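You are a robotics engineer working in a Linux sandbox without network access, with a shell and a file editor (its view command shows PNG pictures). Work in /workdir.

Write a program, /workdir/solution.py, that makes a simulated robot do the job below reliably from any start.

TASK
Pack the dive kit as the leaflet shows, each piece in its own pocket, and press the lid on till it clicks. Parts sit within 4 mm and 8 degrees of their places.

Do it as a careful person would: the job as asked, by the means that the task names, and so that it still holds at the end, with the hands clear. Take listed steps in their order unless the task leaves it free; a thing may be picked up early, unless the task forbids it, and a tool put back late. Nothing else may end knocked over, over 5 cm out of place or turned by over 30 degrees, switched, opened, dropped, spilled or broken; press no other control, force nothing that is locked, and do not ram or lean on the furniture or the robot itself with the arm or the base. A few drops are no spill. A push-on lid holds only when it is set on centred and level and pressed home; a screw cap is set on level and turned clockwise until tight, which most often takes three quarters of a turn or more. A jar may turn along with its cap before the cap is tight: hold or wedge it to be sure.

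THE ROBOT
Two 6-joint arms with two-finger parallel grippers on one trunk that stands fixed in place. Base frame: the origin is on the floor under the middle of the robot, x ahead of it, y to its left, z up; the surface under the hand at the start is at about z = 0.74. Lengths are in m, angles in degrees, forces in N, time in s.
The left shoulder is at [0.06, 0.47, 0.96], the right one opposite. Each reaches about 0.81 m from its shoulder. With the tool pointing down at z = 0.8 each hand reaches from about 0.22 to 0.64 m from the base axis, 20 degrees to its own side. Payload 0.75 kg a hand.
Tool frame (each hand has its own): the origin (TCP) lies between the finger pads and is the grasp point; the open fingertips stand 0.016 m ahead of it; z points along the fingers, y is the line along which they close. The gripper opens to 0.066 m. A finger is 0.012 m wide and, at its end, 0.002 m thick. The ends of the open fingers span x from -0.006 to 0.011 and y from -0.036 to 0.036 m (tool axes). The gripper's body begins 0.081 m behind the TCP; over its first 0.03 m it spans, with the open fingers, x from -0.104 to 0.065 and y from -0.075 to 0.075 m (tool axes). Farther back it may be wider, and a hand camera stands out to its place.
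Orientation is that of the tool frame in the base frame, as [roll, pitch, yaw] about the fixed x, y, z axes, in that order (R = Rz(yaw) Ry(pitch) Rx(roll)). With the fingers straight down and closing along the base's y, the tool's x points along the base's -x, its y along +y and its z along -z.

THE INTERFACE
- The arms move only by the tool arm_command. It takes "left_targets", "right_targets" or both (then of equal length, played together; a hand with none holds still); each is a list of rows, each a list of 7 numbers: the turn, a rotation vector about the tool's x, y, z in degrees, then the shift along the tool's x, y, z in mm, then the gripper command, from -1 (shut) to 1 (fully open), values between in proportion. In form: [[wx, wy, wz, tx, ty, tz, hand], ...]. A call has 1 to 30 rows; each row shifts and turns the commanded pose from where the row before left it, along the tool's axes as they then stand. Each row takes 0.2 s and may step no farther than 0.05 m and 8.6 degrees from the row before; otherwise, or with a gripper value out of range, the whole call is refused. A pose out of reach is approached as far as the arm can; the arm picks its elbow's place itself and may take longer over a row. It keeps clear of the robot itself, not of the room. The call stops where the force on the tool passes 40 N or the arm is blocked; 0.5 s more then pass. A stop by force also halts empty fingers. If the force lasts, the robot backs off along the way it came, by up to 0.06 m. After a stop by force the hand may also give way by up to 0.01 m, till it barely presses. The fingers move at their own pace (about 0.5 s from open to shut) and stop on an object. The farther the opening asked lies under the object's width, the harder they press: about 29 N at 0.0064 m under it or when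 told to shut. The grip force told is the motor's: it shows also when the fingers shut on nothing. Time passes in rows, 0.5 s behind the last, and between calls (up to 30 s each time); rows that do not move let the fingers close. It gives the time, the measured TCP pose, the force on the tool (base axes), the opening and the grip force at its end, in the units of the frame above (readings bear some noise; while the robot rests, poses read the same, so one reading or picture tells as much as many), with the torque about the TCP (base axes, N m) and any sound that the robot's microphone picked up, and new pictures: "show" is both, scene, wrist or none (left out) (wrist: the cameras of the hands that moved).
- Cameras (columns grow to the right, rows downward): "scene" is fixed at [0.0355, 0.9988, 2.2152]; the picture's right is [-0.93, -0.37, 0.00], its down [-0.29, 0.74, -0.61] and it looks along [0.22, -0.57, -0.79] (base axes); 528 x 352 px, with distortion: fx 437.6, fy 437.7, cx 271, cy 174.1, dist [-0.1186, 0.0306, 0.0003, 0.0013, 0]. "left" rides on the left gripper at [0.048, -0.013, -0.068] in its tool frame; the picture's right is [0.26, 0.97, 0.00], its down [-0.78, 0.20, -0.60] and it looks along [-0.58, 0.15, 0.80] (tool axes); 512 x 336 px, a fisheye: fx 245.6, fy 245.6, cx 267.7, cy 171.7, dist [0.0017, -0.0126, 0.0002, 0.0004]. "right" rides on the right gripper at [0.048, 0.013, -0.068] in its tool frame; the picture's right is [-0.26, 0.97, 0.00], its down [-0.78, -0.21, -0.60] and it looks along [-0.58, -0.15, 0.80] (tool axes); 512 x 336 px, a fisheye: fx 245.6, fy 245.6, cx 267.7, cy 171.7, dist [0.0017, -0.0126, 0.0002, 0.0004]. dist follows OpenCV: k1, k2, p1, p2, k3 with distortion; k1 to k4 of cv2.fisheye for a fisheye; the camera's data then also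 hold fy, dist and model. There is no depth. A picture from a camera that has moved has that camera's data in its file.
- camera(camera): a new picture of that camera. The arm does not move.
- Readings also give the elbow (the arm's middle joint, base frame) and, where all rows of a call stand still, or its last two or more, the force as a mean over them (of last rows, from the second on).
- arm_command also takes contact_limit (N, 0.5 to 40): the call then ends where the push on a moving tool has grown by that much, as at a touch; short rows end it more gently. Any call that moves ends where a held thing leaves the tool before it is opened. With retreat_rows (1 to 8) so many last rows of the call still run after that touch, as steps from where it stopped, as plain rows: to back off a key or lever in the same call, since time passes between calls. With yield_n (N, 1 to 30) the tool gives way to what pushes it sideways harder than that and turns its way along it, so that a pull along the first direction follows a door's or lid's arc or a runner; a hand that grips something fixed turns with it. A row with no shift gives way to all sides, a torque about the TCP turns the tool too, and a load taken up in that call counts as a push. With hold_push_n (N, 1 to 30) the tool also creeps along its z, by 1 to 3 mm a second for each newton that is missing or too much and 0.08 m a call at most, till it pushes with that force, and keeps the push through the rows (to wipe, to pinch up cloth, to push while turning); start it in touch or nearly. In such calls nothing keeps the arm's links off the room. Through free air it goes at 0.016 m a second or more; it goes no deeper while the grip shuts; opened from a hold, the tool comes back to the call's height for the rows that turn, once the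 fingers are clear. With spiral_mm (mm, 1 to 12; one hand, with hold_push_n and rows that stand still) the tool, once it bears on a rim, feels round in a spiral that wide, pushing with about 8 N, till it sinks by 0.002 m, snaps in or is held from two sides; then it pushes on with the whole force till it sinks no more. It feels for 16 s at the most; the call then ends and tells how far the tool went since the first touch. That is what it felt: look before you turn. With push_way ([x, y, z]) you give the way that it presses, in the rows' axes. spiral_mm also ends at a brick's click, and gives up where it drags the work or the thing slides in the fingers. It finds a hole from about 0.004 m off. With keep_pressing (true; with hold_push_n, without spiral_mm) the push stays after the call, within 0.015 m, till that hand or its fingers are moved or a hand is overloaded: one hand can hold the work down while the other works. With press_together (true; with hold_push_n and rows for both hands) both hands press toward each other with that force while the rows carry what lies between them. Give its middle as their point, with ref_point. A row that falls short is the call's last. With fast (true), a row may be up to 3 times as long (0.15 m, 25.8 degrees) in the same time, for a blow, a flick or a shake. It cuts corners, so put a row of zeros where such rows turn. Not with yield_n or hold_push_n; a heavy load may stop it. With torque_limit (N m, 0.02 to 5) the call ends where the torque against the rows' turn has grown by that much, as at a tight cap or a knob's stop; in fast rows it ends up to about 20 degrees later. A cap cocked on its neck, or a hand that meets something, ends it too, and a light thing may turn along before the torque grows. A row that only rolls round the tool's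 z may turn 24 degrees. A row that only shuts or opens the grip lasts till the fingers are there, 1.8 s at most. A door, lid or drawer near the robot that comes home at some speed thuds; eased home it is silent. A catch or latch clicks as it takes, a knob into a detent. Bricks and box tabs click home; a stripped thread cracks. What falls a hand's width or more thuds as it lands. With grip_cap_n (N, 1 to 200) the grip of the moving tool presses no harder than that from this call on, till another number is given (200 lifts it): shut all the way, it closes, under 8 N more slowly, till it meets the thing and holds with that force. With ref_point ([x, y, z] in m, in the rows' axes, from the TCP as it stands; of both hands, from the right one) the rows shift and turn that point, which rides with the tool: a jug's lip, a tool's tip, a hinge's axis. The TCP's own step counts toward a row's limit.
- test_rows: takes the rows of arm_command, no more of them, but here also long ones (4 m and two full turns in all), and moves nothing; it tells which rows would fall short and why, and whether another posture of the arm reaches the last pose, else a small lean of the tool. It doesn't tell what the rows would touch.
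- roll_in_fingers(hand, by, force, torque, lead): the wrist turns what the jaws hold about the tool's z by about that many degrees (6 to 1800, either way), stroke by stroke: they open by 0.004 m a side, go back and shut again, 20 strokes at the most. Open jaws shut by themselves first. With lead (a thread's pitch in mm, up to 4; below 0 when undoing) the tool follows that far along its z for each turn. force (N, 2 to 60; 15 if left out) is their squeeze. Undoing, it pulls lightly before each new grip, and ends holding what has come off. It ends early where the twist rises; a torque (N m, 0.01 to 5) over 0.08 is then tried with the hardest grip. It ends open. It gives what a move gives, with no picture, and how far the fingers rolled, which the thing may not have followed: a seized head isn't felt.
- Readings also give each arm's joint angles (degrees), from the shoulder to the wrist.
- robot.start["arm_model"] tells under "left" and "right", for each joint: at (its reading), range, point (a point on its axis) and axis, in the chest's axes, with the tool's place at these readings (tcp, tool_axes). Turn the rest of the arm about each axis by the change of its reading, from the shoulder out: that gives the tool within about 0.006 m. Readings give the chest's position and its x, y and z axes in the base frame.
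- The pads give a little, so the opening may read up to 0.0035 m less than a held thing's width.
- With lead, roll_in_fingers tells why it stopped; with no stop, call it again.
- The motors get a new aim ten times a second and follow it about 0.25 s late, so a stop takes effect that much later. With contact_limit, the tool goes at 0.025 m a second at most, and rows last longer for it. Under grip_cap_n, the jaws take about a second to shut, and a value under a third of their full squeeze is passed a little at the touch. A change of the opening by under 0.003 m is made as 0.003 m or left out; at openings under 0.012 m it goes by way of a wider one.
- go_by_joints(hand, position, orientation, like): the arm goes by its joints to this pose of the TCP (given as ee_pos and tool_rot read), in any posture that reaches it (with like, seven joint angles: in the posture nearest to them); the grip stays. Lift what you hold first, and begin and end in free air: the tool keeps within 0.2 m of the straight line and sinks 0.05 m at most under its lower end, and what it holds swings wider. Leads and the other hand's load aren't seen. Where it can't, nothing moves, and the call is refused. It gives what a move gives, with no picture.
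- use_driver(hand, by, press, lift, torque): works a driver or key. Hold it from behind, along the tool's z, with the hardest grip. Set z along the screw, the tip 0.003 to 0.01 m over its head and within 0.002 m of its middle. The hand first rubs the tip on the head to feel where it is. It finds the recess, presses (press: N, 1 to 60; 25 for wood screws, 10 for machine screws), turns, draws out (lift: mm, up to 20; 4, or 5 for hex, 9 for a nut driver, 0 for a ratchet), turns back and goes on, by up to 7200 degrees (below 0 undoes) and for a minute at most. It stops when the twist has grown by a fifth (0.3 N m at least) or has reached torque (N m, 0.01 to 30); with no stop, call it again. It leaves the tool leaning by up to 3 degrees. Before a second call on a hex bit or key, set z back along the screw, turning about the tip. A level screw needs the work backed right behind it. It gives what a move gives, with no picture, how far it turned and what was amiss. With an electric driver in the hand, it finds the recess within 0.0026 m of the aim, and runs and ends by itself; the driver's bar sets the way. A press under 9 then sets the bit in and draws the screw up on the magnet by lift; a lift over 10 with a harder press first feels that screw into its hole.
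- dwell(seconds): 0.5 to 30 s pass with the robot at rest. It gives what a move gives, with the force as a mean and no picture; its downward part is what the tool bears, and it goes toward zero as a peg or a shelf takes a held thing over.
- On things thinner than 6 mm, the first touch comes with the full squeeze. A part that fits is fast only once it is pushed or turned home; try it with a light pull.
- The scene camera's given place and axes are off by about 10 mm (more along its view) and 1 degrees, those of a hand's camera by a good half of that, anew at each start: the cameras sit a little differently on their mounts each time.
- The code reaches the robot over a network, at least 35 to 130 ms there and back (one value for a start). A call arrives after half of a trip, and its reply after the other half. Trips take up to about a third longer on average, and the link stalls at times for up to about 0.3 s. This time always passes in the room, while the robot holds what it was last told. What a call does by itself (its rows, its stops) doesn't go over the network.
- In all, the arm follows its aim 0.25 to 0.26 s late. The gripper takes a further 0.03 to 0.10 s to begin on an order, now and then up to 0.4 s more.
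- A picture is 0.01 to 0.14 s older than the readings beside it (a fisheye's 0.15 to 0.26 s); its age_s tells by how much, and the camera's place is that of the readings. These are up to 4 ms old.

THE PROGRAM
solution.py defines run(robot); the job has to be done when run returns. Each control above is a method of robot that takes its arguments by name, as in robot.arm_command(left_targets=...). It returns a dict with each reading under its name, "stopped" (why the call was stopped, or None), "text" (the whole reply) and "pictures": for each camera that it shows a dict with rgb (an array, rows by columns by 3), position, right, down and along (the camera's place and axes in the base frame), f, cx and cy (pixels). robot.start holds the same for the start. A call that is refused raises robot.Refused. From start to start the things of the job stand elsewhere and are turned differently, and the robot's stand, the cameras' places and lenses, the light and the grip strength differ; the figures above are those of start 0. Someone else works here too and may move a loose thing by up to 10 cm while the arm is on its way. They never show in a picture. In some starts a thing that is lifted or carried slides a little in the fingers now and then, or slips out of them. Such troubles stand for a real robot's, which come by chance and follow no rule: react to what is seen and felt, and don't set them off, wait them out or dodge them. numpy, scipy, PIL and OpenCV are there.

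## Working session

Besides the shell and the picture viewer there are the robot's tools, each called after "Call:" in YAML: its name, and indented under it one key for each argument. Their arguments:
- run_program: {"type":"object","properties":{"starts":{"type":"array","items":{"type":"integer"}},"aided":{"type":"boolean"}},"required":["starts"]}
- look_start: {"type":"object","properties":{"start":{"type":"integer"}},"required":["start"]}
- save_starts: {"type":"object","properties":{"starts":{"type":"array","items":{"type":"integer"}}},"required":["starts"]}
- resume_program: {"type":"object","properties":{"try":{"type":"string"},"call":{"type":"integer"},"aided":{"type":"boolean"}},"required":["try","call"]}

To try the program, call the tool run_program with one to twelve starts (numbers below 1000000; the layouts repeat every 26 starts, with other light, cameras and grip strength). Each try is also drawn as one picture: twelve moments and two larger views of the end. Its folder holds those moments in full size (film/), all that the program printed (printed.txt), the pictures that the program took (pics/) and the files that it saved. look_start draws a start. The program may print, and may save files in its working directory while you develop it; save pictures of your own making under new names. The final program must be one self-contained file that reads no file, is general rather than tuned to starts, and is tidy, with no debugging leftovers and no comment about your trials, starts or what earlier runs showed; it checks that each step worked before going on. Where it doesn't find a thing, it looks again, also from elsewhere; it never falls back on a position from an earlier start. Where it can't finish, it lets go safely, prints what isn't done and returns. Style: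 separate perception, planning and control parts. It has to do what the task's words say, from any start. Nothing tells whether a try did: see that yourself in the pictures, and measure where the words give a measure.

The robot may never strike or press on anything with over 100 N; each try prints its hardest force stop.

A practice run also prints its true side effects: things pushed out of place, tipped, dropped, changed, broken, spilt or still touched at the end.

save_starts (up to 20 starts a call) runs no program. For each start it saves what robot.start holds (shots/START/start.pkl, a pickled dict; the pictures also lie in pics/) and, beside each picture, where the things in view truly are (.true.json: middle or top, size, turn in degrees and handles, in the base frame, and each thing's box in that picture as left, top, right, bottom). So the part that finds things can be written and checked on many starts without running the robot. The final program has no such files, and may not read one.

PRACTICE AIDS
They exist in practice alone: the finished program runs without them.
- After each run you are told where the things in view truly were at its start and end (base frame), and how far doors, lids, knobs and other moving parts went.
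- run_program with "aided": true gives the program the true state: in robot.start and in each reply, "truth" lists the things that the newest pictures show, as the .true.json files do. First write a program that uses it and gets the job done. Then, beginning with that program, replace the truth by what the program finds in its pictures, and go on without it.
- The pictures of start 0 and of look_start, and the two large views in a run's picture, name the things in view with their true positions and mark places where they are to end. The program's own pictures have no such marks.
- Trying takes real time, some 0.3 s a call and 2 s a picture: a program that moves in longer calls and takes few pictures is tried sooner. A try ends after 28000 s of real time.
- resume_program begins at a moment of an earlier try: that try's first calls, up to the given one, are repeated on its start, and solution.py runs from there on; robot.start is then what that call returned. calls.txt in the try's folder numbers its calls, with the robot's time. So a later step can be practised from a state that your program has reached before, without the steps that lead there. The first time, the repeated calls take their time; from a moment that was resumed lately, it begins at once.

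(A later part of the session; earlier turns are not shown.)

```bash
cd /workdir && ls -la . src dev runs && wc -l src/*.py && cat src/00_head.py src/10_geometry.py
```

```text
.:
total 136
drwxr-xr-x 10 agent agent  4096 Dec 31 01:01 .
drwxr-xr-x 22 root  root   4096 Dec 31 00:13 ..
drwxr-xr-x  2 agent agent  4096 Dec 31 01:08 __pycache__
-rw-r--r--  1 agent agent 44830 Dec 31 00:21 alltrue.txt
drwxr-xr-x  2 agent agent  4096 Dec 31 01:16 dev
drwxr-xr-x  2 agent agent  4096 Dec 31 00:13 pics
drwxr-xr-x 14 agent agent  4096 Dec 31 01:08 runs
drwxr-xr-x 28 agent agent  4096 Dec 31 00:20 shots
-rw-r--r--  1 agent agent 48961 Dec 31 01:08 solution.py
drwxr-xr-x  2 agent agent  4096 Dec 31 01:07 src
drwxr-xr-x  3 agent agent  4096 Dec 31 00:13 start0
drwxr-xr-x  2 agent agent  4096 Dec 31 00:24 view

dev:
total 992844
drwxr-xr-x  2 agent agent      4096 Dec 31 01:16 .
drwxr-xr-x 10 agent agent      4096 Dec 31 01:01 ..
-rw-r--r--  1 agent agent 347056204 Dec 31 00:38 C.pkl
-rw-r--r--  1 agent agent 347057707 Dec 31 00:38 C2.pkl
-rw-r--r--  1 agent agent      2369 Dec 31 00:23 base.py
-rwxr-xr-x  1 agent agent       145 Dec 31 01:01 build.sh
-rwxr-xr-x  1 agent agent       126 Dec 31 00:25 build_exp.sh
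-rw-r--r--  1 agent agent      1946 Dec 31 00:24 cam.py
-rw-r--r--  1 agent agent      1746 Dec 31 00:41 carve.py
-rw-r--r--  1 agent agent      5745 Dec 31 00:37 caseba.py
-rw-r--r--  1 agent agent      1344 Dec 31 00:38 caseba2.py
-rw-r--r--  1 agent agent      3454 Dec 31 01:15 data.py
-rw-r--r--  1 agent agent      1486 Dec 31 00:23 e1.py
-rw-r--r--  1 agent agent      2574 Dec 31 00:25 e2.py
-rw-r--r--  1 agent agent      1149 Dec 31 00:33 e3.py
-rw-r--r--  1 agent agent       766 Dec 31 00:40 e4.py
-rw-r--r--  1 agent agent      1799 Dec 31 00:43 e5.py
-rw-r--r--  1 agent agent      2851 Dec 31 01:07 e6.py
-rw-r--r--  1 agent agent       962 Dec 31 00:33 ecommon.py
-rw-r--r--  1 agent agent      1962 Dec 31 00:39 errm.py
-rw-r--r--  1 agent agent      1178 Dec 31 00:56 fing.pkl
-rw-r--r--  1 agent agent       460 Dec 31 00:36 fing0.py
-rw-r--r--  1 agent agent      2743 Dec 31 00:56 fing1.py
-rw-r--r--  1 agent agent      2268 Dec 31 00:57 fing2.py
-rw-r--r--  1 agent agent    243469 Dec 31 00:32 fric.pkl
-rw-r--r--  1 agent agent      1700 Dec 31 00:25 kin.py
-rw-r--r--  1 agent agent      2624 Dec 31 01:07 lib.py
-rw-r--r--  1 agent agent       789 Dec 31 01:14 mkviews.py
-rw-r--r--  1 agent agent       800 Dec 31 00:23 mont.py
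-rw-r--r--  1 agent agent      1131 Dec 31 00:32 plot.py
-rw-r--r--  1 agent agent       671 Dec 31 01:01 rec.py
-rw-r--r--  1 agent agent      5214 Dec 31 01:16 shapefit.py
-rw-r--r--  1 agent agent      3357 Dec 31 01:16 shapes_float.pkl
-rw-r--r--  1 agent agent      3934 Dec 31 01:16 shapes_housing.pkl
-rw-r--r--  1 agent agent      1230 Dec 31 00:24 t1.py
-rw-r--r--  1 agent agent      1092 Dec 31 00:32 t2.py
-rw-r--r--  1 agent agent       429 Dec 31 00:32 t3.py
-rw-r--r--  1 agent agent       839 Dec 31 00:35 t4.py
-rw-r--r--  1 agent agent      1472 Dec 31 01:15 t5.py
-rw-r--r--  1 agent agent 322141650 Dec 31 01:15 views.pkl

runs:
total 56
drwxr-xr-x 14 agent agent 4096 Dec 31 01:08 .
drwxr-xr-x 10 agent agent 4096 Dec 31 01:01 ..
drwxr-xr-x  3 agent agent 4096 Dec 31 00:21 003_start2
drwxr-xr-x  4 agent agent 4096 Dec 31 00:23 004_start0
drwxr-xr-x  4 agent agent 4096 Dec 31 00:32 005_start0
drwxr-xr-x  4 agent agent 4096 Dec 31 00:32 005_start4
drwxr-xr-x  4 agent agent 4096 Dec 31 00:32 005_start9
drwxr-xr-x  4 agent agent 4096 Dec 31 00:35 006_start0
drwxr-xr-x  4 agent agent 4096 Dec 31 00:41 007_start0
drwxr-xr-x  4 agent agent 4096 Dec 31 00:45 008_start0
drwxr-xr-x  4 agent agent 4096 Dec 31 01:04 009_start0
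drwxr-xr-x  4 agent agent 4096 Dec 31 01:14 010_start0
drwxr-xr-x  4 agent agent 4096 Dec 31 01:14 010_start13
drwxr-xr-x  4 agent agent 4096 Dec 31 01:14 010_start9

src:
total 76
drwxr-xr-x  2 agent agent  4096 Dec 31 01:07 .
drwxr-xr-x 10 agent agent  4096 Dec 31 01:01 ..
-rw-r--r--  1 agent agent   467 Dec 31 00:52 00_head.py
-rw-r--r--  1 agent agent  6467 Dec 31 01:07 10_geometry.py
-rw-r--r--  1 agent agent  8310 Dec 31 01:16 20_shapes.py
-rw-r--r--  1 agent agent  2592 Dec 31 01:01 22_gripper.py
-rw-r--r--  1 agent agent  2233 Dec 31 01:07 24_things.py
-rw-r--r--  1 agent agent 12127 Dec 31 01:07 30_vision.py
-rw-r--r--  1 agent agent  4572 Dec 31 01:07 34_calibration.py
-rw-r--r--  1 agent agent  4211 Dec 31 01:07 40_motion.py
-rw-r--r--  1 agent agent  4659 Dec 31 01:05 60_arm.py
   14 src/00_head.py
  172 src/10_geometry.py
  181 src/20_shapes.py
   57 src/22_gripper.py
   58 src/24_things.py
  258 src/30_vision.py
   96 src/34_calibration.py
   96 src/40_motion.py
  106 src/60_arm.py
 1038 total
"""Pack the dive kit as the leaflet shows and press the lid on.

Lengths are in mm and angles in degrees; a pose is a 4 x 4 matrix. The file has
five parts: geometry, models of the things, perception, planning and control,
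followed by the job itself.
"""
import itertools
from dataclasses import dataclass, field

import cv2
import numpy as np
from scipy.optimize import least_squares
from scipy.spatial import ConvexHull
from scipy.spatial.transform import Rotation


# ======================================================================
# Geometry
# ======================================================================

X_AXIS, Y_AXIS, Z_AXIS = np.eye(3)


def norm(v):
    return np.linalg.norm(v, axis=-1)


def unit(v):
    return v / (norm(v)[..., None] + 1e-12)


def dot(a, b):
    return (a * b).sum(-1)


def ramp(x, low, high):
    """0 at low, 1 at high and constant beyond."""
    return np.clip((x - low) / (high - low), 0.0, 1.0)


def wrap(angle):
    return (angle + 180.0) % 360.0 - 180.0


def pose(position=(0, 0, 0), turn=(0, 0, 0)):
    """Poses from positions and rotation vectors; both may be stacked."""
    position, turn = np.asarray(position, float), np.asarray(turn, float)
    stack = np.broadcast_shapes(position.shape, turn.shape)[:-1]
    rotation = Rotation.from_rotvec(turn.reshape(-1, 3), degrees=True).as_matrix()
    result = np.zeros(stack + (4, 4))
    result[..., :3, :3] = rotation.reshape(turn.shape[:-1] + (3, 3))
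    result[..., :3, 3] = position
    result[..., 3, 3] = 1.0
    return result


def about(axis, angle):
    return pose(turn=np.multiply.outer(np.asarray(angle, float), axis))


def frame(x_axis, y_axis, position=(0, 0, 0)):
    result = pose(position)
    result[:3, :3] = np.column_stack([x_axis, y_axis, np.cross(x_axis, y_axis)])
    return result


def inverse(T):
    result = np.array(T)
    result[..., :3, :3] = np.swapaxes(T[..., :3, :3], -1, -2)
    result[..., :3, 3] = -np.einsum('...ji,...j->...i', T[..., :3, :3], T[..., :3, 3])
    return result


def carry(T, points):
    """Points given in the frame T (or in each of a stack of frames), seen from outside."""
    moved = np.asarray(points, float) @ np.swapaxes(T[..., :3, :3], -1, -2)
    return moved + (T[:3, 3] if T.ndim == 2 else T[..., None, :3, 3])


def nudge(T, twist):
    """Shift by twist[:3] and turn about the pose's own origin by twist[3:], in outer axes."""
    twist = np.asarray(twist, float)
    result = pose(turn=twist[..., 3:]) @ T
    result[..., :3, 3] = T[..., :3, 3] + twist[..., :3]
    return result


def raised(T, height):
    return pose((0, 0, height)) @ T


def twist_between(start, end):
    """The twist that nudges start to end."""
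    turn = end[..., :3, :3] @ np.swapaxes(start[..., :3, :3], -1, -2)
    vector = Rotation.from_matrix(turn.reshape(-1, 3, 3)).as_rotvec(degrees=True)
    return np.concatenate([end[..., :3, 3] - start[..., :3, 3],
                           vector.reshape(turn.shape[:-2] + (3,))], -1)


def gap(a, b):
    """Distance and angle between two poses."""
    twist = twist_between(a, b)
    return norm(twist[..., :3]), norm(twist[..., 3:])


def angle_between(a, b):
    return np.degrees(np.arccos(np.clip(dot(unit(a), unit(b)), -1.0, 1.0)))


def heading(v):
    return np.degrees(np.arctan2(v[..., 1], v[..., 0]))


def spread(*sigmas):
    """Information matrix of independent errors."""
    return np.diag(1.0 / np.square(np.array(sigmas, float)))


class Kinematics:
    """One arm: the ideal chain that the readings follow, and its calibrated true counterpart."""

    ELBOW = np.array([59.55, 0.0, 300.0])
    FOREARM, HAND = 300.0, 200.0
    LOWEST = np.array([-170.0, -60.0, 17.0, -125.0, 12.0, -170.0])
    HIGHEST = np.array([170.0, 68.5, 165.0, 125.0, 106.0, 170.0])

    def __init__(self, side):
        self.sign = 1.0 if side == 'right' else -1.0
        self.shoulder = np.array([60.0, -470.0 * self.sign, 960.0])
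        self.axes = np.array([self.sign * Z_AXIS, Y_AXIS, Y_AXIS,
                              self.sign * Z_AXIS, Y_AXIS, self.sign * Z_AXIS])
        self.links = pose([self.shoulder, (0, 0, 0), self.ELBOW,
                           (0, 0, self.FOREARM), (0, 0, 0), (0, 0, 0)])
        self.offsets = np.zeros(6)
        self.stand = np.eye(4)
        self.flange = np.eye(4)

    def chain(self, joints):
        """Ideal frames of the six joints and of the tool."""
        frames, current = [], np.eye(4)
        for index, (link, axis) in enumerate(zip(self.links, self.axes)):
            current = current @ link @ about(axis, joints[..., index])
            frames.append(current)
        return frames + [current @ pose((0, 0, self.HAND))]

    def ideal_tool(self, joints):
        return self.chain(joints)[-1]

    def ideal_joints(self, tool):
        """Elbow-up, wrist-down solution; NaN where the wrist is out of reach."""
        wrist = tool[..., :3, 3] - self.HAND * tool[..., :3, 2] - self.shoulder
        upper, crook = norm(self.ELBOW), np.arctan2(self.ELBOW[0], self.ELBOW[2])
        cosine = (dot(wrist, wrist) - upper ** 2 - self.FOREARM ** 2) / (2 * upper * self.FOREARM)
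        bend = np.arccos(np.where(np.abs(cosine) <= 1.0, cosine, np.nan))
        waist = np.arctan2(wrist[..., 1], wrist[..., 0])
        lift = (np.arctan2(norm(wrist[..., :2]), wrist[..., 2])
                - np.arctan2(self.FOREARM * np.sin(bend), upper + self.FOREARM * np.cos(bend)))
        pitch = lift + bend
        out = np.stack([np.cos(waist), np.sin(waist), 0 * waist], -1)
        cos, sin = np.cos(pitch)[..., None], np.sin(pitch)[..., None]
        forearm = np.stack([cos * out - sin * Z_AXIS, np.cross(Z_AXIS, out),
                            sin * out + cos * Z_AXIS], -2)
        hand = forearm @ tool[..., :3, :3]
        return np.degrees(np.stack([
            self.sign * waist, lift - crook, bend + crook,
            self.sign * np.arctan2(hand[..., 1, 2], hand[..., 0, 2]),
            np.arccos(np.clip(hand[..., 2, 2], -1.0, 1.0)),
            self.sign * np.arctan2(hand[..., 2, 1], -hand[..., 2, 0])], -1))

    def tool(self, joints):
        return self.stand @ self.ideal_tool(joints + self.offsets) @ self.flange

    def joints(self, tool):
        return self.ideal_joints(inverse(self.stand) @ tool @ inverse(self.flange)) - self.offsets

    def jacobian(self, joints):
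        """Twist of the tool for one degree of each joint."""
        frames = self.chain(joints + self.offsets)
        axes = np.array([T[:3, :3] @ axis for T, axis in zip(frames, self.axes)])
        levers = frames[-1][:3, 3] - np.array([T[:3, 3] for T in frames[:-1]])
        return np.vstack([np.radians(np.cross(axes, levers)).T, axes.T])

    def margin(self, joints):
        """Degrees left to the nearest joint limit; negative where out of reach."""
        room = np.minimum(joints - self.LOWEST, self.HIGHEST - joints).min(-1)
        return np.nan_to_num(room, nan=-99.0)
```

```bash
cd /workdir && cat src/20_shapes.py src/22_gripper.py src/24_things.py
```

```text
# ======================================================================
# Models: shapes
# ======================================================================

ANY, DARK, WHITE, SILVER, YELLOW, GREEN, BLUE, RED, PURPLE, ORANGE = range(10)
SAMPLE_STEP = 2.5


@dataclass
class Edges:
    """Points along a shape's edges, with the normals of the two faces that meet there."""
    point: np.ndarray
    tangent: np.ndarray
    left: np.ndarray
    right: np.ndarray
    inward: np.ndarray      # towards the tone of a painted edge; zero for the edge of a solid
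    radius: np.ndarray
    tone: np.ndarray
    crisp: np.ndarray       # whether the edge also shows between two visible faces
    floor: np.ndarray       # a pocket's floor edge: its mouth as x, y, half sizes and height

    @staticmethod
    def along(start, end, left, right, tone, radius=0.0, inward=(0, 0, 0), crisp=False,
              floor=(0, 0, 0, 0, 0), step=SAMPLE_STEP):
        length = norm(end - start)
        count = int(length / step + 0.5) or int(length > 0.3 * step)
        share = (np.arange(count) + 0.5) / max(count, 1)
        shared = (unit(end - start), left, right, inward, radius, tone, crisp, floor)
        return Edges(start + share[:, None] * (end - start),
                     *(np.repeat(np.array([value]), count, 0) for value in shared))

    @staticmethod
    def join(pieces):
        return Edges(*map(np.concatenate, zip(*(vars(piece).values() for piece in pieces))))

    def __getitem__(self, chosen):
        return Edges(*(values[chosen] for values in vars(self).values()))


class Solid:
    """A convex body: the hull of some corners, grown all round by a radius."""

    def __init__(self, corners, tone=ANY, radius=0.0):
        self.corners, self.tone, self.radius = np.array(corners, float), tone, radius
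        self.hull = ConvexHull(self.corners)
        planes = self.hull.equations
        planes = planes[np.unique(planes.round(5) + 0.0, axis=0, return_index=True)[1]]
        self.normals, self.offsets = planes[:, :3], radius - planes[:, 3]
        self.extent = norm(self.corners).max() + radius

    def edges(self, step=SAMPLE_STEP):
        normals, pieces = self.hull.equations[:, :3], []
        for face, neighbours in enumerate(self.hull.neighbors):
            for opposite, other in enumerate(neighbours):
                fold = angle_between(normals[face], normals[other])
                if other > face and fold > 1.0:
                    start, end = self.corners[np.delete(self.hull.simplices[face], opposite)]
                    pieces.append(Edges.along(
                        start, end, normals[face], normals[other], self.tone, self.radius,
                        crisp=fold > 50 and self.radius < 1.3, step=step))
        return Edges.join(pieces)

    def blocks(self, eye, points, margin):
        """Whether the sight lines from eye to the points pass through the body grown by margin."""
        room = self.offsets + margin - self.normals @ eye
        rate = (points - eye) @ self.normals.T
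        crossing = room / np.where(np.abs(rate) < 1e-9, 1e-9, rate)
        enter = np.where(rate < 0, crossing, 0.0).max(-1)
        leave = np.where(rate >= 0, crossing, 1.0).min(-1)
        return np.maximum(enter, 0.0) < np.minimum(leave, 1.0)

    def distance(self, points):
        """A lower bound of the distance from the body, negative inside."""
        return (points @ self.normals.T - self.offsets).max(-1)


def rectangle(width, depth, x=0.0, y=0.0, corner=0.0):
    """Outline, anticlockwise, optionally with round corners."""
    arc = np.radians(np.linspace(0, 90, 5) if corner else [45.0])
    outline = []
    for quarter, (sx, sy) in enumerate([(1, 1), (-1, 1), (-1, -1), (1, -1)]):
        turn = arc + quarter * np.pi / 2
        centre = (x + sx * (width / 2 - corner), y + sy * (depth / 2 - corner))
        outline.append(centre + corner * np.column_stack([np.cos(turn), np.sin(turn)]))
    return np.vstack(outline)


def circle(diameter, x=0.0, y=0.0, sides=24):
    turn = np.arange(sides) * 2 * np.pi / sides
    return (x, y) + diameter / 2 * np.column_stack([np.cos(turn), np.sin(turn)])


def at_height(outline, z):
    return np.column_stack([outline, np.full(len(outline), float(z))])


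def prism(outline, bottom, top, tone=ANY, radius=0.0):
    return Solid(np.vstack([at_height(outline, bottom + radius),
                            at_height(outline, top - radius)]), tone, radius)


def box(width, depth, bottom, top, tone=ANY, radius=0.0, x=0.0, y=0.0):
    return prism(rectangle(width - 2 * radius, depth - 2 * radius, x, y),
                 bottom, top, tone, radius)


def cylinder(diameter, bottom, top, tone=ANY, radius=0.0, x=0.0, y=0.0, sides=24):
    return prism(circle(diameter - 2 * radius, x, y, sides), bottom, top, tone, radius)


def painted(outline, z, tone, face=np.eye(4), outside=False, floor=(0, 0, 0, 0, 0),
            step=SAMPLE_STEP):
    """Border of a patch at height z of the frame face; the tone lies inside or outside it."""
    corners, normal = carry(face, at_height(outline, z)), face[:3, 2]
    side = -1.0 if outside else 1.0
    return Edges.join([
        Edges.along(start, end, normal, normal, tone, floor=floor, step=step,
                    inward=side * unit(np.cross(normal, end - start)))
        for start, end in zip(corners, np.roll(corners, -1, 0))])


@dataclass
class Contour:
    """The edges of a shape that show from one side, in the shape's frame."""
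    point: np.ndarray
    tangent: np.ndarray
    outward: np.ndarray     # across the edge and the sight line, away from the tone
    tone: np.ndarray
    certain: np.ndarray     # outlines and painted edges, as opposed to mere creases

    def __getitem__(self, chosen):
        return Contour(*(values[chosen] for values in vars(self).values()))


class Shape:
    """Convex solids with painted patches."""

    def __init__(self, solids, patches=(), step=SAMPLE_STEP):
        self.solids = solids
        self.edges = Edges.join([solid.edges(step) for solid in solids] + list(patches))
        self.low = np.min([solid.corners.min(0) - solid.radius for solid in solids], 0)
        self.high = np.max([solid.corners.max(0) + solid.radius for solid in solids], 0)
        self.size = self.high - self.low
        self.extent = max(solid.extent for solid in solids)

    def blocks(self, eye, points, margin):
        return np.any([solid.blocks(eye, points, margin) for solid in self.solids], 0)

    def distance(self, points):
        return np.min([solid.distance(points) for solid in self.solids], 0)

    def bottom(self, placed):
        """Height of the lowest point at a pose or a stack of poses."""
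        return np.min([carry(placed, solid.corners)[..., 2].min(-1) - solid.radius
                       for solid in self.solids], 0)

    def contour(self, eye):
        edges = self.edges
        sight = unit(eye - edges.point)
        facing = np.stack([dot(edges.left, sight), dot(edges.right, sight)])
        paint = edges.inward.any(1)
        outline = ~paint & (facing[0] * facing[1] <= 0)
        front = (facing.min(0) > 0.15) & (paint | edges.crisp)
        edges, sight, outline, paint = (values[outline | front]
                                        for values in (edges, sight, outline, paint))
        across = unit(np.cross(edges.tangent, sight))
        middle = unit(edges.left + edges.right)
        outward = across * np.sign(dot(across, np.where(paint[:, None], -edges.inward, middle)))[:, None]
        point = edges.point + edges.radius[:, None] * np.where(outline[:, None], outward, middle)
        covered = self.blocks(eye, point + outline[:, None] * 0.5 * outward, -0.15)
        sunk = edges.floor[:, 2] > 0
        if sunk.any():
            mouth, start = edges.floor[sunk], point[sunk]
            top = start + sight[sunk] * ((mouth[:, 4] - start[:, 2]) / sight[sunk, 2])[:, None]
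            covered[sunk] = (np.abs(top[:, :2] - mouth[:, :2]) > mouth[:, 2:4] - 1.5).any(1)
        beyond = point + outward - 200 * sight
        for solid in self.solids if len(self.solids) > 1 else ():
            outline &= ~(solid.blocks(eye, beyond, 0.0) & (edges.tone == solid.tone))
        return Contour(point, edges.tangent, outward, edges.tone, outline | paint)[~covered]


# ======================================================================
# Models: the gripper (tool frame)
# ======================================================================

FULL_OPENING = 66.0
TIP = np.array([2.3, 0.0, 16.0])        # midway between the fingertips


def finger_section(z, outer_z=None):
    """Corners of the finger on the +y side, shut, where its inner face is at height z."""
    corners = []
    for level, start, slope in ((z, -0.15, 0.084), (z if outer_z is None else outer_z, 0.75, 0.412)):
        back = TIP[2] - level
        corners += [(x, start + slope * back, level) for x in (-2.7 - 0.32 * back, 7.35 + 0.22 * back)]
    return corners


def both_fingers(corners, opening):
    return [(np.array(corners) + (0, opening / 2, 0)) * (1, side, 1) for side in (1, -1)]


def fingertips(opening):
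    """The straight ends of the fingers, whose outlines tell where the camera sits."""
    wedge = finger_section(TIP[2]) + finger_section(-32.0)
    shape = Shape([Solid(corners, DARK) for corners in both_fingers(wedge, opening)], step=1.2)
    shape.edges.crisp[:] = False
    shape.edges = shape.edges[shape.edges.point[:, 2] > -14]
    return shape


def whole_fingers(opening):
    """All of the fingers that the hand's camera can see."""
    wedge = finger_section(TIP[2]) + finger_section(-90.0, -37.0)
    ring = [(x, y, z) for x, z in circle(21, 17, -49.5, sides=12) for y in (18, 25.5)]
    root = [(x, y, z) for x in (-25, 18.5) for y, z in ((12, -54), (27, -51), (6, -85), (26, -85))]
    return Shape([Solid(corners) for piece in (wedge, ring, root)
                  for corners in both_fingers(piece, opening)], step=20)


def gripper_balls(opening):
    """Centres and radii of balls that stand for the hand in collision checks."""
    balls = []
    for z in (16, 12, 7, 1, -6, -15, -25, -37):
        corners = np.array(finger_section(z))
        if z < 5:
            corners = np.vstack([corners, (corners[::2] + corners[1::2]) / 2])
        balls += [(*point, 0.05 * (TIP[2] - z)) for point in np.vstack(both_fingers(corners, opening))]
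    roots = [(17, 22, -50), (-16, 19, -55), (0, 19, -68)]
    balls += [(*point, 17) for point in np.vstack(both_fingers(roots, opening))]
    balls += [(x, y, -85, 20) for x in (-12, 12) for y in (-64, -32, 0, 32, 64)]
    balls += [(x, y, z, 20) for x, z in ((-50, -100), (-90, -107), (-100, -122)) for y in (-14, 14)]
    balls += [(50, y, -84, 19) for y in (-13, 13)]
    balls += [(0, 0, z, 42) for z in (-125, -165, -205)]
    balls = np.array(balls, float)
    return balls[:, :3], balls[:, 3]


# ======================================================================
# Models: the case and the kit
# ======================================================================

TABLE_TOP = 740.0
BOARD_TOP = 748.0

# The case's frame lies on the foam: x to the right as in the leaflet, y away from the robot.
FOAM_TOP = 788.0
FOAM = rectangle(269.2, 179.6)


@dataclass(frozen=True)
class Pocket:
    x: float
    y: float
    width: float
    length: float
    depth: float
    round: bool = False

    def edges(self):
        if self.round:
            return [painted(circle(self.width, self.x, self.y), 0, DARK, outside=True, step=3)]
        outline = rectangle(self.width, self.length, self.x, self.y)
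        mouth = (self.x, self.y, self.width / 2, self.length / 2, 0)
        rim = painted(outline, 0, DARK, outside=True, step=4)
        floor = painted(outline, -self.depth, DARK, outside=True, floor=mouth, step=6)
        return [rim, floor] if self.width > 20 else [rim]


POCKETS = {
    'housing': [Pocket(-88, 50, 82.7, 60.8, 22)],
    'camera': [Pocket(-4, 50, 67.7, 48.7, 14)],
    'charger': [Pocket(64, 50, 51.6, 45.6, 14)],
    'light': [Pocket(88, -14, 41.5, 41.5, 16, True)],
    'buckle': [Pocket(x, -66, 41.6, 27.7, 11) for x in (30, 90)],
    'float': [Pocket(-68, -66, 111.7, 30.1, 15)],
    'red filter': [Pocket(-115, -14, 11.4, 53.5, 26)],
    'purple filter': [Pocket(-87, -14, 11.4, 53.5, 26)],
    'orange filter': [Pocket(-59, -14, 11.4, 53.5, 26)],
    'screw': [Pocket(118, y, 11, 11, 30, True) for y in (68, 30)],
    'battery': [Pocket(x, -14, 12.5, 33.5, 18) for x in (-22, 6, 34)],
}


CASE = Shape([box(286, 196, BOARD_TOP - FOAM_TOP, 0)])
CASE.edges = Edges.join([painted(FOAM, 0, DARK, step=6)] + [
    edges for pockets in POCKETS.values() for pocket in pockets for edges in pocket.edges()])

# The furniture around the case's cradle, in the case's frame.
TABLE = box(3000, 3000, -500, TABLE_TOP - FOAM_TOP)
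BOARD = box(880, 330, TABLE_TOP - FOAM_TOP, BOARD_TOP - FOAM_TOP, x=50, y=-18)
SIDE_WALL = box(400, 3000, -500, 1000, x=870)
LEAFLET = Solid([(x, y + lean, z) for x, y in ((-160, 275), (285, 208), (285, 500), (-160, 500))
                 for z, lean in ((-50, 0), (230, 60))])
```

```bash
cd /workdir && cat src/30_vision.py src/34_calibration.py
```

```text
# ======================================================================
# Perception: pictures and the fitting of shapes to their edges
# ======================================================================

HUES = {YELLOW: (48, 16), GREEN: (148, 28), BLUE: (220, 18), RED: (357, 12),
        PURPLE: (280, 28), ORANGE: (27, 12)}


def tone_match(colour, tone):
    """How well colours, relative to the grey of the work board, fit a tone: 0 to 1."""
    high, low = colour.max(-1), colour.min(-1)
    saturation = (high - low) / (high + 0.08)
    if tone == DARK:
        return ramp(high, 0.72, 0.5) * ramp(high - low, 0.3, 0.18)
    if tone == WHITE:
        return ramp(low, 0.5, 0.85) * ramp(saturation, 0.26, 0.16)
    if tone == SILVER:
        return ramp(low, 0.35, 0.6) * ramp(saturation, 0.3, 0.2)
    if tone == ANY:
        return np.full(high.shape, 0.5)
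    red, green, blue = np.moveaxis(colour, -1, 0)
    hue = np.degrees(np.arctan2(np.sqrt(3) * (green - blue), 2 * red - green - blue))
    centre, width = HUES[tone]
    vivid = ramp(saturation, 0.42, 0.55) if tone == BLUE else ramp(saturation, 0.25, 0.45)
    return ramp(np.abs(wrap(hue - centre)), 1.4 * width, 0.8 * width) * vivid


def tones_match(colour, tones):
    """tone_match with one tone for each row of colours."""
    result = np.empty(colour.shape[:-1])
    for tone in np.unique(tones):
        result[tones == tone] = tone_match(colour[tones == tone], tone)
    return result


class Lens:
    """A hand camera's fisheye projection."""

    def __init__(self, picture):
        self.focal = np.array([picture['f'], picture['fy']])
        self.centre = np.array([picture['cx'], picture['cy']])
        self.distortion = np.array(picture['dist'])
        height, width = picture['rgb'].shape[:2]
        self.size = np.array([width, height])
        self.grid = self.rays(np.dstack(np.meshgrid(np.arange(width), np.arange(height))))
        lit = (picture['rgb'].max(2) > 8).astype(np.uint8)
        radius = norm(self.grid[..., :2])
        rim = np.quantile(radius[lit > 0], 0.997)
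        self.field = cv2.erode((radius < rim).astype(np.uint8), np.ones((7, 7)), borderValue=0) > 0

    def stretch(self, angle):
        return 1 + np.polyval(np.append(self.distortion[::-1], 0), angle * angle)

    def pixels(self, points):
        side = norm(points[..., :2]) + 1e-9
        angle = np.arctan2(side, points[..., 2])
        scale = angle * self.stretch(angle) / side
        return self.centre + self.focal * points[..., :2] * scale[..., None]

    def rays(self, pixels):
        flat = (pixels - self.centre) / self.focal
        bent = angle = norm(flat) + 1e-9
        for _ in range(6):
            angle = bent / self.stretch(angle)
        return np.concatenate([flat * (np.sin(angle) / bent)[..., None],
                               np.cos(angle)[..., None]], -1)

    def cover(self, shape, placed, margin):
        """The pixels that a shape, at a pose in the camera's frame, covers."""
        covered = np.zeros(self.size[::-1], np.uint8)
        into_shape = inverse(placed)
        far = carry(into_shape, self.grid[1::3, 1::3].reshape(-1, 3) * 1000.0)
        coarse = shape.blocks(into_shape[:3, 3], far, 0.0).reshape(self.grid[1::3, 1::3].shape[:2])
        coarse = np.kron(coarse, np.ones((3, 3), np.uint8))[:self.size[1], :self.size[0]]
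        covered[:coarse.shape[0], :coarse.shape[1]] = coarse
        return cv2.dilate(covered, cv2.getStructuringElement(cv2.MORPH_ELLIPSE, (2 * margin + 1,) * 2)) > 0


class View:
    """One picture with the camera's pose, the joint readings and the usable pixels."""

    def __init__(self, rgb, lens, camera, clear, joints=None):
        self.lens, self.camera, self.joints = lens, camera, joints
        self.clear = clear & lens.field
        self.colour = rgb / self.neutral_grey(rgb)

    def neutral_grey(self, rgb):
        """The commonest pale, unsaturated colour, as a reference for exposure and colour cast."""
        colours = rgb[::3, ::3][self.clear[::3, ::3]].astype(np.float32)
        high = colours.max(1)
        pale = (high - colours.min(1) < 0.17 * high) & (high > 0.6 * np.quantile(high, 0.8))
        return np.median(colours[pale] if pale.sum() > 300 else colours, 0) + 1.0

    def pixels(self, points):
        return self.lens.pixels(carry(inverse(self.camera), points))

    def usable(self, pixels):
        column, row = np.moveaxis(np.clip(pixels.round().astype(int), 0, self.lens.size - 1), -1, 0)
        return self.clear[row, column]

    def sample(self, pixels):
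        grid = np.atleast_2d(pixels).astype(np.float32).reshape(len(pixels), -1, 2)
        values = cv2.remap(self.colour, grid, None, cv2.INTER_LINEAR)
        return values.reshape(pixels.shape[:-1] + (3,))

    def on_level(self, pixels, height):
        rays = self.lens.rays(pixels) @ self.camera[:3, :3].T
        eye = self.camera[:3, 3]
        return eye + rays * ((height - eye[2]) / np.minimum(rays[..., 2], -1e-3))[..., None]


def hidden(view, points, others):
    """Which points the others, pairs of a body and its pose, hide from the camera."""
    eye = view.camera[:3, 3]
    result = np.zeros(len(points), bool)
    for body, placed in others:
        near = norm(np.cross(unit(points - eye), placed[:3, 3] - eye)) < body.extent + 2
        if near.any():
            into_body = inverse(placed)
            result[near] |= body.blocks(carry(into_body, eye), carry(into_body, points[near]), 0.0)
    return result


def visible_contour(view, shape, placed, others=()):
    contour = shape.contour(carry(inverse(placed), view.camera[:3, 3]))
    points = carry(placed, contour.point)
    return contour[view.usable(view.pixels(points)) & ~hidden(view, points, others)]


@dataclass
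class Matches:
    """Contour points, each with the plane through the camera in which its edge was seen."""
    point: np.ndarray
    plane: np.ndarray
    weight: np.ndarray
    certain: np.ndarray
    expected: int

    def residuals(self, view, placed):
        """Distances from the seen edges in pixels, and their change with a nudge of the pose."""
        points = carry(placed, self.point)
        sight = points - view.camera[:3, 3]
        slope = self.plane @ view.camera[:3, :3].T * (view.lens.focal[0] / norm(sight))[:, None]
        turning = np.radians(np.cross(points - placed[:3, 3], slope))
        return dot(sight, slope), np.hstack([slope, turning])


def match_edges(view, shape, placed, reach, others=()):
    """Look for each contour point's edge within reach pixels across it."""
    contour = visible_contour(view, shape, placed, others)
    if reach > 3:
        contour = contour[contour.certain]
    if not len(contour.point):
        return Matches(contour.point, contour.point, np.zeros(0), contour.certain, 0)
    seen_from = inverse(view.camera) @ placed
    points = carry(seen_from, contour.point)
    pixel_size = norm(points)[:, None] / view.lens.focal[0]
    outward = contour.outward @ seen_from[:3, :3].T * pixel_size
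    tangent = contour.tangent @ seen_from[:3, :3].T * pixel_size
    centre = view.lens.pixels(points)
    across = view.lens.pixels(points + outward) - centre
    along = unit(view.lens.pixels(points + tangent) - centre)
    steps = np.arange(-reach - 1.5, reach + 1.51, 0.5)
    line = centre[:, None] + across[:, None] * steps[:, None]
    profile = view.sample(line[:, :, None] + along[:, None, None] * np.arange(-1, 2)[:, None]).mean(2)
    contrast = norm(profile[:, 2:] - profile[:, :-2])
    peak, before, after = contrast[:, 2:-2], contrast[:, 1:-3], contrast[:, 3:-1]
    fitting = tones_match(profile, contour.tone)
    toned = fitting[:, :-6] * (1 - 0.6 * fitting[:, 6:])
    toned[~contour.certain | (contour.tone == ANY)] = 0.5
    strength = ramp(peak, 0.02, 0.2) ** 0.5 * (0.1 + toned) * ((peak >= before) & (peak > after))
    strength *= view.usable(line[:, 3:-3])
    best = (strength * np.exp(-(steps[3:-3] / reach) ** 2)).argmax(1)
    peak, before, after, strength = (values[np.arange(len(best)), best]
                                     for values in (peak, before, after, strength))
    offset = steps[3:-3][best] + 0.25 * (before - after) / np.minimum(before - 2 * peak + after, -1e-6)
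    plane = unit(np.cross(tangent, points + outward * offset[:, None]))
    found = strength > 0.1
    weight = ramp(strength, 0.0, 0.5) * np.where(contour.certain, 1.0, 0.4)
    return Matches(contour.point[found], plane[found], weight[found], contour.certain[found],
                   int(contour.certain.sum()))


@dataclass
class Fit:
    pose: np.ndarray
    information: np.ndarray     # what the pictures alone tell about a nudge of the pose
    agreeing: float             # contour points that lie on a fitting edge
    expected: int

    @property
    def quality(self):
        return self.agreeing / (self.expected + 4.0)


LOOSE = spread(15, 15, 15, 15, 15, 15)


def adjust(matches, placed, reach, prior, anchor):
    """The pose that best suits pairs of matches and their view; stray edges count ever less."""
    weight = np.concatenate([match.weight for match, _ in matches])
    for scale in (0.6 * reach, 0.4 * reach, 0.25 * reach):
        residual, slope = map(np.concatenate, zip(*(
            match.residuals(view, placed) for match, view in matches)))
        trusted = slope.T * (weight / (1 + (residual / scale) ** 2))
        information = trusted @ slope
        step = -np.linalg.solve(information + prior,
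                                trusted @ residual + prior @ twist_between(anchor, placed))
        placed = nudge(placed, step)
    close = ramp(np.abs(residual + slope @ step), 1.3, 0.7) * ramp(weight, 0.2, 0.5)
    certain = np.concatenate([match.certain for match, _ in matches])
    return Fit(placed, information, close[certain].sum(), sum(match.expected for match, _ in matches))


def fit_shape(shape, guess, views, reaches=(8, 5, 3, 2, 2), prior=LOOSE, others=(), anchor=None):
    """Move a shape until its contours lie on the edges in the views; prior ties it to anchor."""
    placed, anchor = guess, guess if anchor is None else anchor
    for reach in reaches:
        matches = [(match_edges(view, shape, placed, reach, others), view) for view in views]
        fit = adjust(matches, placed, reach, prior, anchor)
        placed = fit.pose
    return fit


def score_poses(shape, candidates, shifts, views, width, others=()):
    """Share of the contour that has a fitting edge within width mm, for each pose and shift."""
    agreeing, expected = np.zeros((2, len(candidates), len(shifts)))
    for view, (index, placed) in itertools.product(views, enumerate(candidates)):
        contour = shape.contour(carry(inverse(placed), view.camera[:3, 3]))
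        contour = contour[contour.certain]
        contour = contour[::len(contour.point) // 70 + 1]
        if not len(contour.point):
            continue
        points = carry(placed, contour.point)[:, None] + shifts
        across = (contour.outward @ placed[:3, :3].T * width)[:, None]
        pixels = view.pixels(np.stack([points - across, points + across], 1))
        seen = view.usable(pixels).all(1) & ~hidden(view, points[:, len(shifts) // 2], others)[:, None]
        colour = view.sample(pixels)
        fitting = tones_match(colour, contour.tone)
        edge = ramp(norm(colour[:, 0] - colour[:, 1]), 0.05, 0.35)
        agreeing[index] += (seen * edge * fitting[:, 0] * (1 - 0.5 * fitting[:, 1])).sum(0)
        expected[index] += seen.sum(0)
    return agreeing / (expected + 12.0)


def level_shifts(reach, step):
    steps = np.arange(-int(reach / step), int(reach / step) + 1) * step
    return at_height(np.dstack(np.meshgrid(steps, steps)).reshape(-1, 2), 0)


def best_guesses(shape, candidates, shifts, views, width, count, others=()):
    """The most promising of the shifted candidates, as pairs of score and pose."""
    scores = score_poses(shape, candidates, shifts, views, width, others)
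    order = np.argsort(-scores.max(1))[:count]
    return [(scores[index].max(), pose(shifts[scores[index].argmax()]) @ candidates[index])
            for index in order]


# ======================================================================
# Perception: finding the case and calibrating the arms on it
# ======================================================================

def find_mount(lens, nominal, pictures):
    """The camera's pose in the tool frame, from pictures of the fingers at known openings."""
    everywhere = np.ones(lens.size[::-1], bool)
    seen = [(View(rgb, lens, np.eye(4), everywhere), fingertips(opening)) for rgb, opening in pictures]
    anchor = tool = inverse(nominal)
    prior = spread(5, 5, 5, 0.7, 0.7, 0.7)
    for reach in (30, 20, 12, 8, 5, 3, 2):
        matches = [(match_edges(view, shape, tool, reach), view) for view, shape in seen]
        fit = adjust(matches, tool, reach, prior, anchor)
        tool = fit.pose
    return inverse(tool), fit.quality


def find_case(view):
    """Search a view for a dark rectangle in an orange rim, and fit the case to it."""
    cell, centre = 5.0, view.camera[:3, 3] * (1, 1, 0) + (0, 0, FOAM_TOP)
    grid = centre + level_shifts(500, cell)
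    pixels = view.pixels(grid).reshape(2 * (int(np.sqrt(len(grid))),) + (2,))
    colour, usable = view.sample(pixels), view.usable(pixels)
    orange, dark = (np.float32(tone_match(colour, tone) * usable) for tone in (ORANGE, DARK))
    near = level_shifts(200, cell).reshape(81, 81, 3)
    guesses = []
    for yaw in range(0, 180, 10):
        outside = (np.abs(near @ about(Z_AXIS, yaw)[:3, :3]) - CASE.high)[..., :2].max(-1)
        ring, inside = np.exp(-(outside / 15) ** 2), 0.2 * (outside < -15)
        score = cv2.filter2D(orange, -1, ring - 3 * inside) + cv2.filter2D(dark, -1, inside)
        guesses.append((score.max(), pose(grid[score.argmax()], (0, 0, yaw))))
    guesses.sort(key=lambda guess: -guess[0])
    return max((acquire_case(view, guess @ about(Z_AXIS, turn))
                for _, guess in guesses[:3] for turn in (0, 180)), key=lambda fit: fit.quality)


def acquire_case(view, guess):
    """Fit the case in a view whose camera pose may be some degrees off."""
    fit = fit_shape(CASE, guess, [view])
    if fit.quality < 0.8:
        candidates = [nudge(guess, (0, 0, rise, 0, 0, turn))
                      for rise in (-16, 0, 16) for turn in (-6, -3, 0, 3, 6)]
        for _, start in best_guesses(CASE, candidates, level_shifts(40, 4), [view], 4, 4):
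            fit = max(fit, fit_shape(CASE, start, [view], (10, 8, 6, 4, 3, 2, 2)),
                      key=lambda other: other.quality)
    return fit


class Sighting:
    """Where a hand's camera saw the case at given joint readings."""

    ARM_SCATTER = np.diag(np.square([0.3, 0.3, 0.3, 0.08, 0.08, 0.08]))

    def __init__(self, view, fit):
        self.joints = view.joints
        self.seen = inverse(view.camera) @ fit.pose
        covariance = np.linalg.inv(fit.information + LOOSE) + self.ARM_SCATTER
        self.whiten = np.linalg.inv(np.linalg.cholesky(covariance))


ERROR_SIZES = np.array([3.0] * 6 + [6.0] * 3 + [0.5] * 3 + [1.0] * 3 + [0.3] * 3)


def set_errors(kinematics, errors):
    """Joint zero offsets, then the twists of the arm's stand and of the hand on its wrist."""
    shoulder = pose(kinematics.shoulder)
    kinematics.offsets = errors[:6]
    kinematics.stand = nudge(shoulder, errors[6:12]) @ inverse(shoulder)
    kinematics.flange = nudge(np.eye(4), errors[12:])


def calibrate(arms, case, case_is_free):
    """Fit each arm's errors so that all its sightings put the case at one level pose.

    Returns that pose and how far the sightings stay from it, in standard deviations.
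    """
    def place(values):
        x, y, yaw = values[:3] * case_is_free
        return nudge(case, (x, y, 0, 0, 0, yaw))

    def misfits(values):
        result = []
        for arm, errors in zip(arms, values[3:].reshape(len(arms), -1)):
            set_errors(arm.kinematics, errors)
            joints, seen, whiten = (np.array([getattr(sighting, name) for sighting in arm.sightings])
                                    for name in ('joints', 'seen', 'whiten'))
            twists = twist_between(place(values), arm.kinematics.tool(joints) @ arm.mount @ seen)
            result.append(np.einsum('nij,nj->ni', whiten, twists))
        return np.concatenate(result)

    sizes = np.concatenate([(100.0, 100.0, 20.0), np.tile(ERROR_SIZES, len(arms))])
    values = least_squares(lambda values: np.append(misfits(values), values / sizes),
                           np.zeros(len(sizes)), x_scale=sizes, loss='soft_l1', f_scale=2.0).x
    return place(values), norm(misfits(values)) / np.sqrt(6)
```

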